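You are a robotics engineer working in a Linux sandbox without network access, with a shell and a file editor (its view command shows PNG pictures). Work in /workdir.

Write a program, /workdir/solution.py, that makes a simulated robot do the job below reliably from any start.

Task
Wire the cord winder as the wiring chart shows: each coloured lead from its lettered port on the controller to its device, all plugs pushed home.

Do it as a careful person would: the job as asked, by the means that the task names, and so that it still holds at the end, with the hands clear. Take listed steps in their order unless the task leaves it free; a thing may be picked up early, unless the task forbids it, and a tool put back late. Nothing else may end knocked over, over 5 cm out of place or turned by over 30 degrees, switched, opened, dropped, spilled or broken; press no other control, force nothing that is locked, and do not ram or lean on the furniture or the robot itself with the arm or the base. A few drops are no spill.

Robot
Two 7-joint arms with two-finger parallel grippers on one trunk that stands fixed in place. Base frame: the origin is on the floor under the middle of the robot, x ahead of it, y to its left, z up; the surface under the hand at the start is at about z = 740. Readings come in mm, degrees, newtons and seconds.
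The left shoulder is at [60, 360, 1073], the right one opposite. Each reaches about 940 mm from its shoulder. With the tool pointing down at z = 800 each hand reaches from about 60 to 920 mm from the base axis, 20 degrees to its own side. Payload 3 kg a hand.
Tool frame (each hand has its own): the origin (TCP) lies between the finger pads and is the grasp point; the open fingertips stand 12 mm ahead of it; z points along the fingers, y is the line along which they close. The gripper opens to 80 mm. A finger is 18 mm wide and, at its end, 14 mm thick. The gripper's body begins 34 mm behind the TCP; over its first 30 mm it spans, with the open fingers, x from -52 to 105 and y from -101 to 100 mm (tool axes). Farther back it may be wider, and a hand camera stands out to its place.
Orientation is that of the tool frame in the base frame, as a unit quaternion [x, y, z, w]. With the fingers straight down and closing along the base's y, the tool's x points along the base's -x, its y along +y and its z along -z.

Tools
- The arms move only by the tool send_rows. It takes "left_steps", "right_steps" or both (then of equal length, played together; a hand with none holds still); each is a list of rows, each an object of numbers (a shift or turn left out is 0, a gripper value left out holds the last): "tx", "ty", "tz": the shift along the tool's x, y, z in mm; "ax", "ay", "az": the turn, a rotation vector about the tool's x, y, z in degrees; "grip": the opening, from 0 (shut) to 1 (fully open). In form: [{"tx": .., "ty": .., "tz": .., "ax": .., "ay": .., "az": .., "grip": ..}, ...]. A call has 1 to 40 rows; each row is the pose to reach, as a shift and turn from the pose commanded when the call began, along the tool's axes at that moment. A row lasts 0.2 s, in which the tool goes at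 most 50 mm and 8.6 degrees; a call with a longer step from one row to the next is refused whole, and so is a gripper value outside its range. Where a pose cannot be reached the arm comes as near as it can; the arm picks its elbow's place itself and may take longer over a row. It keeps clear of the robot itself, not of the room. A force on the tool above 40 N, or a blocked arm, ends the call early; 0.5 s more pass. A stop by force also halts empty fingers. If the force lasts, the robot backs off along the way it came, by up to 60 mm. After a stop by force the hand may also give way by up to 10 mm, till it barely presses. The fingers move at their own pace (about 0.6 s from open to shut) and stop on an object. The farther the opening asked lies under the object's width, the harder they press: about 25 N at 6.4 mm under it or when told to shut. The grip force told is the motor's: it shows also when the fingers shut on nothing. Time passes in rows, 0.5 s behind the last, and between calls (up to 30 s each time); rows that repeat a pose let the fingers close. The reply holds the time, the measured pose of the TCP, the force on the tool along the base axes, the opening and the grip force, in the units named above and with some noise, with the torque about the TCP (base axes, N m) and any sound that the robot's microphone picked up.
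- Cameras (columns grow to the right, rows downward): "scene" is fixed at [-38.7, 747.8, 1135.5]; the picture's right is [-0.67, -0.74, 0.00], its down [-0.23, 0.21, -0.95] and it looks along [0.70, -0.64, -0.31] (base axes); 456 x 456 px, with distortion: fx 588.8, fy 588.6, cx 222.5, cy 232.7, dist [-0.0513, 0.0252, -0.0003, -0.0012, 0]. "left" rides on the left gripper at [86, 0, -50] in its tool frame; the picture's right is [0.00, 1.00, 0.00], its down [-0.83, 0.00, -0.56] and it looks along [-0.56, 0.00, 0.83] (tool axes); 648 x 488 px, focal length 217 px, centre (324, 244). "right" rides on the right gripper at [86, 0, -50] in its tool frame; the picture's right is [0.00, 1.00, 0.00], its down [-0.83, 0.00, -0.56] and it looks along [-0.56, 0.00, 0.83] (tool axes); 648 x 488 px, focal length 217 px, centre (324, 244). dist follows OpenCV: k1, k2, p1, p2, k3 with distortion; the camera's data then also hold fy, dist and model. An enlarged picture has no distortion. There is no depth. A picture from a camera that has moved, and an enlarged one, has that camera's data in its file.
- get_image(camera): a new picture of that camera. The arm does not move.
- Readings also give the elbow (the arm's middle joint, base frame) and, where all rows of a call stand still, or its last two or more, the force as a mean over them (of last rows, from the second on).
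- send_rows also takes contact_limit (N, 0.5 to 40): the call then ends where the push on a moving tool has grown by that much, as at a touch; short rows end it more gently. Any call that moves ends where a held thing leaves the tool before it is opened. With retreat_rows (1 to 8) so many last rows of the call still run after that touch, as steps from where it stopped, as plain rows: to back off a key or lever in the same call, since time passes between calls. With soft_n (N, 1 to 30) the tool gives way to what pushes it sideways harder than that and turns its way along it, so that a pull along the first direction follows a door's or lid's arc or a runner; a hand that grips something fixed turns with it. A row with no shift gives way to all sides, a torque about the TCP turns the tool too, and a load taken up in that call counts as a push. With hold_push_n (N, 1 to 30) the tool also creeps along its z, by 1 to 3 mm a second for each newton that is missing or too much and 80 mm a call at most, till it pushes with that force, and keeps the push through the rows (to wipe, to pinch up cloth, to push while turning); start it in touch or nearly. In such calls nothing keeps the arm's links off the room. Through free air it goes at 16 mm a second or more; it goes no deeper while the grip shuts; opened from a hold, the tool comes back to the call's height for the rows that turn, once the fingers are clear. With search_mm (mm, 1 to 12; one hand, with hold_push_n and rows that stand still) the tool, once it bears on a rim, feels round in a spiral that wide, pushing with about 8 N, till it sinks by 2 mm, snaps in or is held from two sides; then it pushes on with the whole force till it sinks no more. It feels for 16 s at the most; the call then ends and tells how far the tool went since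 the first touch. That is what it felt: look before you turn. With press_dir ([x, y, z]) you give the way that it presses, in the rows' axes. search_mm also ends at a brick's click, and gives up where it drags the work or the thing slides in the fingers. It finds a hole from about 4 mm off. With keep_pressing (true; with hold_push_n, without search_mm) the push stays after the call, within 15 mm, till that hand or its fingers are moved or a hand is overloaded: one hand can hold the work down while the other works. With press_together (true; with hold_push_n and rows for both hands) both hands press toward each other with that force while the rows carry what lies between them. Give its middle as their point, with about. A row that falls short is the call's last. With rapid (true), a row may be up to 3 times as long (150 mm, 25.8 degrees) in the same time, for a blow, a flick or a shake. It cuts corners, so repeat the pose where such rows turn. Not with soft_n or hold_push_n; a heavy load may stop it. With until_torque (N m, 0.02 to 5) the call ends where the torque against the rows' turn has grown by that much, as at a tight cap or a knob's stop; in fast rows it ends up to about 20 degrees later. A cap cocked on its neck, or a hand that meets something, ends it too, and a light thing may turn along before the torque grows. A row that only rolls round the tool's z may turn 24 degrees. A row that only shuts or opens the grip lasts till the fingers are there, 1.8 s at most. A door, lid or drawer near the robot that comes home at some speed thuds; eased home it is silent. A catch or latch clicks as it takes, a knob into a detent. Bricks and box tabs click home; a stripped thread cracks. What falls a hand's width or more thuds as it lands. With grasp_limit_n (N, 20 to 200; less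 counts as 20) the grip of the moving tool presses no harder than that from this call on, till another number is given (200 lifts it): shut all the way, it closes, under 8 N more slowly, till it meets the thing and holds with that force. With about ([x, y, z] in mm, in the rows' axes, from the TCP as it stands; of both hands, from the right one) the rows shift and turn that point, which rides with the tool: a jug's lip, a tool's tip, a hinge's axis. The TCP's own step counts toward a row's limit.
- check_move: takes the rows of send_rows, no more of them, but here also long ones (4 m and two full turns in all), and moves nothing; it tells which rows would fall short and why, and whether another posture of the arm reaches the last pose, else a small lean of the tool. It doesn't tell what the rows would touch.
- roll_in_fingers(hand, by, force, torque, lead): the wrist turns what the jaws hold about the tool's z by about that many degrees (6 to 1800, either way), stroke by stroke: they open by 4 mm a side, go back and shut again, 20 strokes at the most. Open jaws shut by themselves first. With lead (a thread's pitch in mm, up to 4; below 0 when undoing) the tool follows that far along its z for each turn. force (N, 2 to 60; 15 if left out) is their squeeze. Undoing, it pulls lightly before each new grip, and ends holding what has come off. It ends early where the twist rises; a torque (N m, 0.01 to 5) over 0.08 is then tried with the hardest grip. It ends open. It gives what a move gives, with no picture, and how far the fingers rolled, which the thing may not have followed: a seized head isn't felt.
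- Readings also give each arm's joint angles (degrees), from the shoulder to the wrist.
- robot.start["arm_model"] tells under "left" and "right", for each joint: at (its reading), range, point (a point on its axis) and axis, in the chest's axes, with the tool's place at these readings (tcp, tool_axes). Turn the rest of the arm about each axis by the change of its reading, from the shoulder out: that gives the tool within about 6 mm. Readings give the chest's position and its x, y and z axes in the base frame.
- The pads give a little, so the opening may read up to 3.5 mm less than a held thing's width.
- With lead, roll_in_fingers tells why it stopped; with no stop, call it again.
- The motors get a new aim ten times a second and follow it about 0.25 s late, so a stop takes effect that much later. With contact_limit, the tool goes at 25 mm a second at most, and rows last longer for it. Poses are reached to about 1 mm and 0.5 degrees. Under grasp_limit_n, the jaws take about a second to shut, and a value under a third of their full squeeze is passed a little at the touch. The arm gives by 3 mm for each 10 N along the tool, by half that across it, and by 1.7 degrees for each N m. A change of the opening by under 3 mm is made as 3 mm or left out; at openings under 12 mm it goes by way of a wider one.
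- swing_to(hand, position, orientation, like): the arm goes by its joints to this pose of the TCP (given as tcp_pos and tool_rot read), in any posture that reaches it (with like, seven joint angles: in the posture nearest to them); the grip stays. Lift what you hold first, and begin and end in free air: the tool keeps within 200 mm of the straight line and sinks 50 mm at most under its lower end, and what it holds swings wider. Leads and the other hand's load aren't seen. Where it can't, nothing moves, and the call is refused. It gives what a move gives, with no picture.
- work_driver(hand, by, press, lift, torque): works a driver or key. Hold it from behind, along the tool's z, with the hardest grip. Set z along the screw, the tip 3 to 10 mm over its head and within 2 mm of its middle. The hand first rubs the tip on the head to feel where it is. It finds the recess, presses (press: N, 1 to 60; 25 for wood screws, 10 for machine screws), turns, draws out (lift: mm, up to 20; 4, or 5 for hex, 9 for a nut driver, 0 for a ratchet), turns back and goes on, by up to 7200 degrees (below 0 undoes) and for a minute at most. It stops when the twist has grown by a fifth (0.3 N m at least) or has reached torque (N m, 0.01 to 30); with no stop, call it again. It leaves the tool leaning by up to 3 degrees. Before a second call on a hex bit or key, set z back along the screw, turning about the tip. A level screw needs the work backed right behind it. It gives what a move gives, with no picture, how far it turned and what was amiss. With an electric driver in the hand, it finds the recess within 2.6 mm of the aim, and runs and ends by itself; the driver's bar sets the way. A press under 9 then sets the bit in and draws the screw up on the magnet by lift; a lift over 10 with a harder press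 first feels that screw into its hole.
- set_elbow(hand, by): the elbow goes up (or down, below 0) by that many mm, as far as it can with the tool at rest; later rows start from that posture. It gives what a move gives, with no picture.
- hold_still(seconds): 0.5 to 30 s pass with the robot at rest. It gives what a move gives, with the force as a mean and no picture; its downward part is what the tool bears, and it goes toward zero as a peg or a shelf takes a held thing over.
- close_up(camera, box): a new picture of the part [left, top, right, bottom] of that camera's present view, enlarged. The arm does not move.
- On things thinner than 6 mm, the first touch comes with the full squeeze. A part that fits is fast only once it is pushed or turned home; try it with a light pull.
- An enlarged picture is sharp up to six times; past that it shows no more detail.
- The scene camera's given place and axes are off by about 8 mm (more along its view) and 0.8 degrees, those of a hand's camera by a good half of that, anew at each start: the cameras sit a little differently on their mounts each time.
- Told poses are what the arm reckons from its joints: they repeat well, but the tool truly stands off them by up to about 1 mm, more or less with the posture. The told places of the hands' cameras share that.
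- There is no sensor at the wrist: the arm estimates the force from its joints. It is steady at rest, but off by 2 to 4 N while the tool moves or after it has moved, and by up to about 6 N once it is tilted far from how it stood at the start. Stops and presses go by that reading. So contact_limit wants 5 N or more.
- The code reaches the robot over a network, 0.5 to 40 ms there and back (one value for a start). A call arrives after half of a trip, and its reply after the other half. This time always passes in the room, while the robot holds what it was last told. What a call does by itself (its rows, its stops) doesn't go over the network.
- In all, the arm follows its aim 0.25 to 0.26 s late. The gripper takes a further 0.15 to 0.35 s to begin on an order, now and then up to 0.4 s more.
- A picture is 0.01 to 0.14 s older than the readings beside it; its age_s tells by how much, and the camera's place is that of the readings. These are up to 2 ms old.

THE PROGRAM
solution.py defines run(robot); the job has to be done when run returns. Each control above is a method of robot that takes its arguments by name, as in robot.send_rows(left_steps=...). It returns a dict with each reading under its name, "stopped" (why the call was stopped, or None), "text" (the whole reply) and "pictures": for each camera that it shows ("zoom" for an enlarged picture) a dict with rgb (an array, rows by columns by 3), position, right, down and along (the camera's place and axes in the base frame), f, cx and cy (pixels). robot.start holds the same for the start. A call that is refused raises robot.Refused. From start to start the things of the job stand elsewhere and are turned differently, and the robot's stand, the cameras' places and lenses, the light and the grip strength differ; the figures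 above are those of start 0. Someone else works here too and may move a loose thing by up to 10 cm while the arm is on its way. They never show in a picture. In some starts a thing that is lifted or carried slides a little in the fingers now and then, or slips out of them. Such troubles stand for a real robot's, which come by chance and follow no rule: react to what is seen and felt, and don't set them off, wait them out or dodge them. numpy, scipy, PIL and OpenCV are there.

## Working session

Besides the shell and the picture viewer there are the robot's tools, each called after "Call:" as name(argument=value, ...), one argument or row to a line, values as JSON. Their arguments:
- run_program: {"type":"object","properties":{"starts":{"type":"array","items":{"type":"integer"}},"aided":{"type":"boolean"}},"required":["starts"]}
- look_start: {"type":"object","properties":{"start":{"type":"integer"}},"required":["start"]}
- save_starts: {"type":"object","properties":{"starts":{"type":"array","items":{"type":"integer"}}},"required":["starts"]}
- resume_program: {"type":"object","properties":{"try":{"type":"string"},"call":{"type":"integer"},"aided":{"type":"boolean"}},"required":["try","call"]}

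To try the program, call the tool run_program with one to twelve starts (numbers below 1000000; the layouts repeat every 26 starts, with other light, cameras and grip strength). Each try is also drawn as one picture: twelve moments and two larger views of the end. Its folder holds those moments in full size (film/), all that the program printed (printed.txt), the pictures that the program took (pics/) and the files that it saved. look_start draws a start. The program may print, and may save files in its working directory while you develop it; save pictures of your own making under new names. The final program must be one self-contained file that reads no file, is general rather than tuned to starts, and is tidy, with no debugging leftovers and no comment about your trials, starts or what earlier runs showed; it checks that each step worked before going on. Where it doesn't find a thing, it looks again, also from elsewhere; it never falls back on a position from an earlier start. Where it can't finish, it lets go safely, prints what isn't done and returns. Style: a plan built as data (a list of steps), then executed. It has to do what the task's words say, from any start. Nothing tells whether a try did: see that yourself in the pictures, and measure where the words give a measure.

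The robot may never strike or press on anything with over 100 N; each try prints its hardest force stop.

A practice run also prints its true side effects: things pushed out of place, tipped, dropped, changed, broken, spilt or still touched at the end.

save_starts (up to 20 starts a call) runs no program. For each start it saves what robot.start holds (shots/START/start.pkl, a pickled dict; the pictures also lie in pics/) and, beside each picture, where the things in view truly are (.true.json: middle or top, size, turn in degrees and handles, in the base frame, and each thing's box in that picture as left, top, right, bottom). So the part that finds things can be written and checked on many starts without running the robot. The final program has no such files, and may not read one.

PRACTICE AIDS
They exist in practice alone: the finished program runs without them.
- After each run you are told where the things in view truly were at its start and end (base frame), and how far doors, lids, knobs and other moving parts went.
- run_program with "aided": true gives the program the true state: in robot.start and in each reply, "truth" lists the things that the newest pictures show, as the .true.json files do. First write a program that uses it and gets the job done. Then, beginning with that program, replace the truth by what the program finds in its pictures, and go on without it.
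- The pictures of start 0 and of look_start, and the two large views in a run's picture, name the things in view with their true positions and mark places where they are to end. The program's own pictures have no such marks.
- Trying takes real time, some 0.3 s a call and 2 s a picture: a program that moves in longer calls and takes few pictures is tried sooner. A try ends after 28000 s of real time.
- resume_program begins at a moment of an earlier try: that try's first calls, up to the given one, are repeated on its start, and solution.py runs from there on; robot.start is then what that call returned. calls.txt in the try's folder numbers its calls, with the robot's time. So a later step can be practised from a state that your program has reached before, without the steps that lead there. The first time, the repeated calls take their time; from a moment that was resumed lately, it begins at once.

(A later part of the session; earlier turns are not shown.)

Call:
run_program(
  starts=[113,139,104,106,114,115,116,117,118,119,120,122],
  aided=true,
)

```text
start 113: the program ran to its end; ended at 673 s after 451 calls; force stops 0; side effects: none; picture: runs/033_start113/film.png
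truly, at the start (base frame, mm): red lead middle [633.0, -77.0, 744.0]; red plug middle [658.0, 199.0, 747.0], turned -4.0 degrees; red plug middle [593.0, -353.0, 747.0], turned 171.0 degrees; blue lead middle [628.0, -132.0, 743.0]; blue plug middle [605.0, 153.0, 747.0], turned -1.0 degrees; blue plug middle [657.0, -418.0, 747.0], turned 10.0 degrees; yellow lead middle [573.0, 22.0, 744.0]; yellow plug middle [586.0, 293.0, 747.0], turned 1.0 degrees; yellow plug middle [457.0, -203.0, 749.0], turned 146.0 degrees; white lead middle [521.0, 73.0, 743.0]; white plug middle [547.0, 360.0, 747.0], turned -5.0 degrees; white plug middle [492.0, -213.0, 747.0], turned 174.0 degrees
truly, at the end (base frame, mm): red lead middle [583.0, -128.0, 766.0]; red plug middle [672.0, -33.0, 780.0], turned -93.0 degrees; red plug middle [672.0, -330.0, 780.0], turned -90.0 degrees; blue lead middle [557.0, -111.0, 761.0]; blue plug middle [682.0, 13.0, 780.0], turned -91.0 degrees; blue plug middle [682.0, -195.0, 780.0], turned -91.0 degrees; yellow lead middle [585.0, 114.0, 758.0]; yellow plug middle [672.0, 290.0, 780.0], turned 91.0 degrees; yellow plug middle [672.0, 59.0, 780.0], turned -90.0 degrees; white lead middle [538.0, 49.0, 757.0]; white plug middle [682.0, 170.0, 780.0], turned -89.0 degrees; white plug middle [682.0, -79.0, 780.0], turned -97.0 degrees; red bobbin middle [577.0, -629.0, 766.0], turned -90.0 degrees; red bobbin middle [657.0, -629.0, 766.0], turned -90.0 degrees; wiring chart middle [940.0, 87.0, 873.0], turned -73.0 degrees
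All eight plugs are home.

start 139: the program ran to its end; ended at 687 s after 458 calls; force stops 0; side effects: none; picture: runs/033_start139/film.png
truly, at the start (base frame, mm): red lead middle [633.0, -77.0, 744.0]; red plug middle [658.0, 199.0, 747.0], turned -4.0 degrees; red plug middle [593.0, -353.0, 747.0], turned 171.0 degrees; blue lead middle [628.0, -132.0, 743.0]; blue plug middle [605.0, 153.0, 747.0], turned -1.0 degrees; blue plug middle [657.0, -418.0, 747.0], turned 10.0 degrees; yellow lead middle [573.0, 22.0, 744.0]; yellow plug middle [586.0, 293.0, 747.0], turned 1.0 degrees; yellow plug middle [457.0, -203.0, 749.0], turned 146.0 degrees; white lead middle [521.0, 73.0, 743.0]; white plug middle [547.0, 360.0, 747.0], turned -5.0 degrees; white plug middle [492.0, -213.0, 747.0], turned 174.0 degrees
truly, at the end (base frame, mm): red lead middle [585.0, -126.0, 765.0]; red plug middle [672.0, -33.0, 780.0], turned -89.0 degrees; red plug middle [672.0, -330.0, 780.0], turned -90.0 degrees; blue lead middle [576.0, -120.0, 760.0]; blue plug middle [682.0, 13.0, 780.0], turned -91.0 degrees; blue plug middle [682.0, -195.0, 780.0], turned -90.0 degrees; yellow lead middle [587.0, 105.0, 760.0]; yellow plug middle [672.0, 289.0, 780.0], turned 91.0 degrees; yellow plug middle [672.0, 59.0, 780.0], turned -90.0 degrees; white lead middle [538.0, 46.0, 756.0]; white plug middle [682.0, 170.0, 780.0], turned -89.0 degrees; white plug middle [682.0, -79.0, 780.0], turned -129.0 degrees; red bobbin middle [577.0, -629.0, 766.0], turned -90.0 degrees; red bobbin middle [657.0, -629.0, 766.0], turned -90.0 degrees; wiring chart middle [940.0, 87.0, 873.0], turned -73.0 degrees; gold bobbin middle [577.0, -697.0, 766.0], turned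 -90.0 degrees
All eight plugs are home.

start 104: the program ran to its end; ended at 594 s after 390 calls; force stops 0; side effects: none; picture: runs/033_start104/film.png
truly, at the start (base frame, mm): red lead middle [635.0, 146.0, 743.0]; red plug middle [626.0, 424.0, 747.0], turned 2.0 degrees; red plug middle [673.0, -124.0, 748.0], turned -144.0 degrees; blue lead middle [548.0, 95.0, 743.0]; blue plug middle [550.0, 382.0, 747.0], turned 1.0 degrees; blue plug middle [544.0, -194.0, 747.0], turned 1.0 degrees; yellow lead middle [618.0, 48.0, 744.0]; yellow plug middle [586.0, 323.0, 747.0], turned -174.0 degrees; yellow plug middle [654.0, -227.0, 747.0], turned 9.0 degrees; white lead middle [491.0, 153.0, 743.0]; white plug middle [492.0, 441.0, 747.0], turned 1.0 degrees; white plug middle [489.0, -135.0, 747.0], turned 175.0 degrees; wiring chart middle [889.0, 154.0, 873.0], turned -94.0 degrees
truly, at the end (base frame, mm): red lead middle [590.0, -25.0, 767.0]; red plug middle [672.0, 67.0, 780.0], turned -89.0 degrees; red plug middle [672.0, -230.0, 780.0], turned 90.0 degrees; blue lead middle [558.0, 47.0, 761.0]; blue plug middle [682.0, 113.0, 780.0], turned -94.0 degrees; blue plug middle [682.0, -95.0, 780.0], turned 90.0 degrees; yellow lead middle [591.0, 204.0, 758.0]; yellow plug middle [672.0, 390.0, 780.0], turned 91.0 degrees; yellow plug middle [672.0, 159.0, 780.0], turned 93.0 degrees; white lead middle [539.0, 141.0, 757.0]; white plug middle [682.0, 270.0, 780.0], turned -87.0 degrees; white plug middle [682.0, 21.0, 780.0], turned -88.0 degrees; red bobbin middle [577.0, -529.0, 766.0], turned -90.0 degrees; wiring chart middle [889.0, 154.0, 873.0], turned -94.0 degrees; red bobbin middle [657.0, -529.0, 766.0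], turned -90.0 degrees; white bobbin middle [657.0, -597.0, 766.0], turned -90.0 degrees
All eight plugs are home.

start 106: the program ran to its end; ended at 674 s after 454 calls; force stops 0; side effects: none; picture: runs/033_start106/film.png
truly, at the start (base frame, mm): red lead middle [630.0, -143.0, 743.0]; red plug middle [623.0, 134.0, 747.0], turned -6.0 degrees; red plug middle [644.0, -420.0, 747.0], turned -178.0 degrees; blue lead middle [549.0, -129.0, 743.0]; blue plug middle [558.0, 159.0, 747.0], turned 0.0 degrees; blue plug middle [539.0, -417.0, 747.0], turned 0.0 degrees; yellow lead middle [644.0, 76.0, 744.0]; yellow plug middle [685.0, 351.0, 747.0], turned 171.0 degrees; yellow plug middle [599.0, -198.0, 747.0], turned -10.0 degrees; white lead middle [501.0, 60.0, 743.0]; white plug middle [491.0, 348.0, 747.0], turned 3.0 degrees; white plug middle [510.0, -228.0, 747.0], turned 177.0 degrees
truly, at the end (base frame, mm): red lead middle [589.0, -186.0, 758.0]; red plug middle [672.0, -83.0, 780.0], turned -91.0 degrees; red plug middle [672.0, -380.0, 780.0], turned 90.0 degrees; blue lead middle [536.0, -125.0, 757.0]; blue plug middle [682.0, -37.0, 780.0], turned 88.0 degrees; blue plug middle [682.0, -245.0, 780.0], turned -141.0 degrees; yellow lead middle [555.0, 96.0, 758.0]; yellow plug middle [671.0, 239.0, 780.0], turned -88.0 degrees; yellow plug middle [672.0, 9.0, 780.0], turned -91.0 degrees; white lead middle [537.0, -5.0, 758.0]; white plug middle [682.0, 120.0, 780.0], turned -89.0 degrees; white plug middle [682.0, -129.0, 780.0], turned -93.0 degrees; red bobbin middle [577.0, -679.0, 766.0], turned -90.0 degrees; red bobbin middle [657.0, -679.0, 766.0], turned -90.0 degrees; wiring chart middle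 [892.0, -28.0, 873.0], turned -90.0 degrees; gold bobbin middle [577.0, -747.0, 766.0], turned -90.0 degrees
connect A - the plug slipped or its cable is caught
All eight plugs are home.

start 114: the program ran to its end; ended at 569 s after 383 calls; force stops 0; side effects: none; picture: runs/033_start114/film.png
truly, at the start (base frame, mm): red lead middle [608.0, -144.0, 743.0]; red plug middle [624.0, 125.0, 747.0], turned -29.0 degrees; red plug middle [596.0, -418.0, 747.0], turned 175.0 degrees; blue lead middle [545.0, -136.0, 743.0]; blue plug middle [566.0, 151.0, 747.0], turned -2.0 degrees; blue plug middle [523.0, -423.0, 747.0], turned -2.0 degrees; yellow lead middle [634.0, 82.0, 744.0]; yellow plug middle [693.0, 352.0, 747.0], turned 167.0 degrees; yellow plug middle [576.0, -187.0, 747.0], turned -5.0 degrees; white lead middle [491.0, -56.0, 743.0]; white plug middle [505.0, 231.0, 747.0], turned -2.0 degrees; white plug middle [476.0, -344.0, 747.0], turned 176.0 degrees
truly, at the end (base frame, mm): red lead middle [553.0, -206.0, 757.0]; red plug middle [672.0, -83.0, 780.0], turned -86.0 degrees; red plug middle [672.0, -380.0, 780.0], turned -92.0 degrees; blue lead middle [550.0, -143.0, 757.0]; blue plug middle [682.0, -37.0, 780.0], turned -93.0 degrees; blue plug middle [682.0, -245.0, 780.0], turned 90.0 degrees; yellow lead middle [588.0, 101.0, 754.0]; yellow plug middle [672.0, 240.0, 780.0], turned -89.0 degrees; yellow plug middle [672.0, 9.0, 780.0], turned 93.0 degrees; white lead middle [544.0, -25.0, 758.0]; white plug middle [682.0, 120.0, 780.0], turned -89.0 degrees; white plug middle [682.0, -129.0, 780.0], turned -93.0 degrees; red bobbin middle [577.0, -679.0, 766.0], turned -90.0 degrees; red bobbin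 middle [657.0, -679.0, 766.0], turned -90.0 degrees; white bobbin middle [657.0, -747.0, 766.0], turned -90.0 degrees
All eight plugs are home.

start 115: the program ran to its end; ended at 616 s after 416 calls; force stops 0; side effects: none; picture: runs/033_start115/film.png
truly, at the start (base frame, mm): red lead middle [746.0, 102.0, 743.0]; red plug middle [759.0, 379.0, 747.0], turned -2.0 degrees; red plug middle [733.0, -176.0, 747.0], turned 177.0 degrees; blue lead middle [688.0, 18.0, 744.0]; blue plug middle [665.0, 300.0, 747.0], turned 176.0 degrees; blue plug middle [721.0, -265.0, 747.0], turned 5.0 degrees; yellow lead middle [705.0, 201.0, 743.0]; yellow plug middle [722.0, 477.0, 747.0], turned -4.0 degrees; yellow plug middle [681.0, -72.0, 747.0], turned -179.0 degrees; white lead middle [656.0, 121.0, 743.0]; white plug middle [632.0, 408.0, 747.0], turned 6.0 degrees; white plug middle [679.0, -166.0, 747.0], turned 101.0 degrees; red bobbin middle [677.0, -529.0, 766.0], turned -90.0 degrees; red bobbin middle [757.0, -529.0, 766.0], turned -90.0 degrees
truly, at the end (base frame, mm): red lead middle [687.0, -32.0, 767.0]; red plug middle [772.0, 67.0, 780.0], turned 91.0 degrees; red plug middle [772.0, -230.0, 780.0], turned -90.0 degrees; blue lead middle [674.0, 12.0, 754.0]; blue plug middle [782.0, 113.0, 780.0], turned 91.0 degrees; blue plug middle [782.0, -95.0, 780.0], turned 90.0 degrees; yellow lead middle [680.0, 224.0, 758.0]; yellow plug middle [772.0, 390.0, 780.0], turned -90.0 degrees; yellow plug middle [772.0, 159.0, 780.0], turned -92.0 degrees; white lead middle [653.0, 117.0, 760.0]; white plug middle [782.0, 270.0, 780.0], turned -90.0 degrees; white plug middle [782.0, 21.0, 780.0], turned -92.0 degrees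; red bobbin middle [677.0, -529.0, 766.0], turned -90.0 degrees; red bobbin middle [757.0, -529.0, 766.0], turned -90.0 degrees; wiring chart middle [1043.0, 165.0, 873.0], turned -73.0 degrees; gold bobbin middle [677.0, -597.0, 766.0], turned -90.0 degrees
All eight plugs are home.

start 116: the program ran to its end; ended at 625 s after 417 calls; force stops 0; side effects: none; picture: runs/033_start116/film.png
truly, at the start (base frame, mm): red lead middle [745.0, -104.0, 743.0]; red plug middle [756.0, 173.0, 747.0], turned -2.0 degrees; red plug middle [734.0, -382.0, 747.0], turned 177.0 degrees; blue lead middle [661.0, -111.0, 743.0]; blue plug middle [649.0, 176.0, 747.0], turned 4.0 degrees; blue plug middle [672.0, -399.0, 747.0], turned 5.0 degrees; yellow lead middle [697.0, -14.0, 743.0]; yellow plug middle [717.0, 263.0, 747.0], turned 174.0 degrees; yellow plug middle [707.0, -290.0, 747.0], turned 10.0 degrees; white lead middle [584.0, 53.0, 743.0]; white plug middle [589.0, 340.0, 747.0], turned 0.0 degrees; white plug middle [578.0, -235.0, 747.0], turned 174.0 degrees
truly, at the end (base frame, mm): red lead middle [680.0, -183.0, 768.0]; red plug middle [772.0, -83.0, 780.0], turned 91.0 degrees; red plug middle [772.0, -380.0, 780.0], turned -87.0 degrees; blue lead middle [680.0, -118.0, 755.0]; blue plug middle [782.0, -37.0, 780.0], turned -124.0 degrees; blue plug middle [782.0, -245.0, 780.0], turned 90.0 degrees; yellow lead middle [692.0, 52.0, 760.0]; yellow plug middle [772.0, 240.0, 780.0], turned -91.0 degrees; yellow plug middle [772.0, 9.0, 780.0], turned -90.0 degrees; white lead middle [638.0, -3.0, 757.0]; white plug middle [782.0, 120.0, 780.0], turned -89.0 degrees; white plug middle [782.0, -129.0, 780.0],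 turned 113.0 degrees; red bobbin middle [677.0, -679.0, 766.0], turned -90.0 degrees; red bobbin middle [757.0, -679.0, 766.0], turned -90.0 degrees
connect A - the plug slipped or its cable is caught
All eight plugs are home.

start 117: the program ran to its end; ended at 620 s after 418 calls; force stops 0; side effects: none; picture: runs/033_start117/film.png
truly, at the start (base frame, mm): red lead middle [748.0, 0.0, 743.0]; red plug middle [759.0, 277.0, 747.0], turned -2.0 degrees; red plug middle [737.0, -278.0, 747.0], turned 177.0 degrees; blue lead middle [668.0, -75.0, 743.0]; blue plug middle [572.0, 190.0, 747.0], turned 35.0 degrees; blue plug middle [714.0, -359.0, 747.0], turned -172.0 degrees; yellow lead middle [681.0, 46.0, 744.0]; yellow plug middle [702.0, 323.0, 747.0], turned -4.0 degrees; yellow plug middle [661.0, -229.0, 747.0], turned 180.0 degrees; white lead middle [622.0, 79.0, 743.0]; white plug middle [644.0, 366.0, 747.0], turned -3.0 degrees; white plug middle [599.0, -208.0, 747.0], turned 3.0 degrees
truly, at the end (base frame, mm): red lead middle [683.0, -132.0, 770.0]; red plug middle [772.0, -33.0, 780.0], turned 91.0 degrees; red plug middle [772.0, -330.0, 780.0], turned -87.0 degrees; blue lead middle [673.0, -75.0, 754.0]; blue plug middle [782.0, 13.0, 780.0], turned -90.0 degrees; blue plug middle [782.0, -195.0, 780.0], turned 90.0 degrees; yellow lead middle [689.0, 107.0, 760.0]; yellow plug middle [772.0, 290.0, 780.0], turned -90.0 degrees; yellow plug middle [772.0, 59.0, 780.0], turned -91.0 degrees; white lead middle [637.0, 44.0, 757.0]; white plug middle [782.0, 170.0, 780.0], turned -89.0 degrees; white plug middle [782.0, -79.0, 780.0], turned 116.0 degrees; red bobbin middle [677.0, -629.0, 766.0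], turned -90.0 degrees; red bobbin middle [757.0, -629.0, 766.0], turned -90.0 degrees; white bobbin middle [757.0, -697.0, 766.0], turned -90.0 degrees
All eight plugs are home.

start 118: the program ran to its end; ended at 548 s after 376 calls; force stops 0; side effects: none; picture: runs/033_start118/film.png
truly, at the start (base frame, mm): red lead middle [752.0, -141.0, 743.0]; red plug middle [748.0, 137.0, 747.0], turned 1.0 degrees; red plug middle [756.0, -419.0, 747.0], turned -180.0 degrees; blue lead middle [645.0, -142.0, 744.0]; blue plug middle [618.0, 143.0, 747.0], turned -1.0 degrees; blue plug middle [660.0, -428.0, 747.0], turned -177.0 degrees; yellow lead middle [646.0, -123.0, 743.0]; yellow plug middle [684.0, 153.0, 747.0], turned 170.0 degrees; yellow plug middle [610.0, -398.0, 747.0], turned -7.0 degrees; white lead middle [627.0, 54.0, 743.0]; white plug middle [675.0, 338.0, 747.0], turned -9.0 degrees; white plug middle [579.0, -230.0, 747.0], turned -5.0 degrees
truly, at the end (base frame, mm): red lead middle [676.0, -181.0, 758.0]; red plug middle [772.0, -83.0, 780.0], turned -88.0 degrees; red plug middle [772.0, -380.0, 780.0], turned -91.0 degrees; blue lead middle [637.0, -130.0, 758.0]; blue plug middle [782.0, -37.0, 780.0], turned -90.0 degrees; blue plug middle [782.0, -245.0, 780.0], turned -90.0 degrees; yellow lead middle [659.0, 71.0, 763.0]; yellow plug middle [772.0, 240.0, 780.0], turned 90.0 degrees; yellow plug middle [772.0, 9.0, 780.0], turned 90.0 degrees; white lead middle [644.0, 22.0, 761.0]; white plug middle [782.0, 120.0, 780.0], turned -90.0 degrees; white plug middle [782.0, -129.0, 780.0], turned 99.0 degrees; red bobbin middle [677.0, -679.0, 766.0], turned -90.0 degrees; red bobbin middle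 [757.0, -679.0, 766.0], turned -90.0 degrees; wiring chart middle [1027.0, -94.0, 873.0], turned -81.0 degrees; gold bobbin middle [677.0, -747.0, 766.0], turned -90.0 degrees
All eight plugs are home.

start 119: the program ran to its end; ended at 601 s after 411 calls; force stops 0; side effects: none; picture: runs/033_start119/film.png
truly, at the start (base frame, mm): red lead middle [727.0, 101.0, 743.0]; red plug middle [708.0, 377.0, 747.0], turned 10.0 degrees; red plug middle [726.0, -177.0, 747.0], turned 179.0 degrees; blue lead middle [689.0, -82.0, 743.0]; blue plug middle [643.0, 199.0, 747.0], turned 17.0 degrees; blue plug middle [744.0, -363.0, 747.0], turned 12.0 degrees; yellow lead middle [705.0, 225.0, 744.0]; yellow plug middle [757.0, 496.0, 747.0], turned 172.0 degrees; yellow plug middle [595.0, -24.0, 747.0], turned -38.0 degrees; white lead middle [675.0, 110.0, 744.0]; white plug middle [658.0, 397.0, 747.0], turned 1.0 degrees; white plug middle [673.0, -176.0, 747.0], turned -177.0 degrees
truly, at the end (base frame, mm): red lead middle [698.0, -35.0, 760.0]; red plug middle [772.0, 67.0, 780.0], turned -91.0 degrees; red plug middle [772.0, -230.0, 780.0], turned 88.0 degrees; blue lead middle [688.0, -37.0, 766.0]; blue plug middle [782.0, 113.0, 780.0], turned -40.0 degrees; blue plug middle [782.0, -95.0, 780.0], turned -88.0 degrees; yellow lead middle [693.0, 221.0, 756.0]; yellow plug middle [772.0, 390.0, 780.0], turned 89.0 degrees; yellow plug middle [772.0, 159.0, 780.0], turned 89.0 degrees; white lead middle [679.0, 116.0, 758.0]; white plug middle [782.0, 270.0, 780.0], turned -90.0 degrees; white plug middle [782.0, 21.0, 780.0], turned -90.0 degrees; red bobbin middle [677.0, -529.0, 766.0], turned -90.0 degrees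; red bobbin middle [757.0, -529.0, 766.0], turned -90.0 degrees; wiring chart middle [1024.0, 21.0, 873.0], turned -105.0 degrees; white bobbin middle [757.0, -597.0, 766.0], turned -90.0 degrees
connect lamp - the plug slipped or its cable is caught
All eight plugs are home.

start 120: the program ran to its end; ended at 547 s after 365 calls; force stops 0; side effects: none; picture: runs/033_start120/film.png
truly, at the start (base frame, mm): red lead middle [623.0, -84.0, 743.0]; red plug middle [632.0, 191.0, 747.0], turned 0.0 degrees; red plug middle [659.0, -357.0, 747.0], turned -163.0 degrees; blue lead middle [581.0, -169.0, 744.0]; blue plug middle [566.0, 111.0, 747.0], turned -166.0 degrees; blue plug middle [598.0, -454.0, 747.0], turned 6.0 degrees; yellow lead middle [553.0, 8.0, 744.0]; yellow plug middle [546.0, 282.0, 747.0], turned 180.0 degrees; yellow plug middle [565.0, -263.0, 747.0], turned 12.0 degrees; white lead middle [496.0, -28.0, 743.0]; white plug middle [490.0, 259.0, 747.0], turned 2.0 degrees; white plug middle [501.0, -316.0, 747.0], turned 176.0 degrees
truly, at the end (base frame, mm): red lead middle [584.0, -128.0, 762.0]; red plug middle [672.0, -33.0, 780.0], turned -91.0 degrees; red plug middle [672.0, -330.0, 780.0], turned -90.0 degrees; blue lead middle [555.0, -131.0, 760.0]; blue plug middle [682.0, 13.0, 780.0], turned 90.0 degrees; blue plug middle [682.0, -195.0, 780.0], turned -99.0 degrees; yellow lead middle [580.0, 109.0, 762.0]; yellow plug middle [672.0, 290.0, 780.0], turned 90.0 degrees; yellow plug middle [672.0, 59.0, 780.0], turned 91.0 degrees; white lead middle [547.0, 24.0, 758.0]; white plug middle [682.0, 170.0, 780.0], turned -90.0 degrees; white plug middle [682.0, -79.0, 780.0], turned -126.0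 degrees; red bobbin middle [577.0, -629.0, 766.0], turned -90.0 degrees; red bobbin middle [657.0, -629.0, 766.0], turned -90.0 degrees; gold bobbin middle [577.0, -697.0, 766.0], turned -90.0 degrees
All eight plugs are home.

start 122: the program ran to its end; ended at 756 s after 504 calls; force stops 0; side effects: none; picture: runs/033_start122/film.png
truly, at the start (base frame, mm): red lead middle [748.0, 15.0, 744.0]; red plug middle [731.0, 292.0, 747.0], turned 3.0 degrees; red plug middle [753.0, -262.0, 747.0], turned -177.0 degrees; blue lead middle [685.0, -120.0, 744.0]; blue plug middle [651.0, 165.0, 747.0], turned -179.0 degrees; blue plug middle [713.0, -406.0, 747.0], turned 1.0 degrees; yellow lead middle [692.0, 56.0, 744.0]; yellow plug middle [665.0, 332.0, 747.0], turned -177.0 degrees; yellow plug middle [762.0, -210.0, 747.0], turned 22.0 degrees; white lead middle [710.0, -104.0, 743.0]; white plug middle [760.0, 177.0, 747.0], turned -8.0 degrees; white plug middle [646.0, -382.0, 747.0], turned 171.0 degrees
truly, at the end (base frame, mm): red lead middle [681.0, -127.0, 758.0]; red plug middle [772.0, -33.0, 780.0], turned -90.0 degrees; red plug middle [772.0, -330.0, 780.0], turned -90.0 degrees; blue lead middle [691.0, -100.0, 764.0]; blue plug middle [782.0, 13.0, 780.0], turned 155.0 degrees; blue plug middle [782.0, -195.0, 780.0], turned 90.0 degrees; yellow lead middle [650.0, 140.0, 756.0]; yellow plug middle [772.0, 290.0, 780.0], turned 90.0 degrees; yellow plug middle [772.0, 59.0, 780.0], turned 90.0 degrees; white lead middle [689.0, -20.0, 757.0]; white plug middle [782.0, 170.0, 780.0], turned 89.0 degrees; white plug middle [782.0, -79.0, 780.0], turned -90.0 degrees; red bobbin middle [677.0, -629.0,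 766.0], turned -90.0 degrees; red bobbin middle [757.0, -629.0, 766.0], turned -90.0 degrees; wiring chart middle [1045.0, 32.0, 873.0], turned -75.0 degrees; white bobbin middle [757.0, -697.0, 766.0], turned -90.0 degrees
connect A - there is no room for the fingers at the yellow plug
connect A - there is no room for the fingers at the yellow plug
connect A - there is no room for the fingers at the yellow plug
All eight plugs are home.
```

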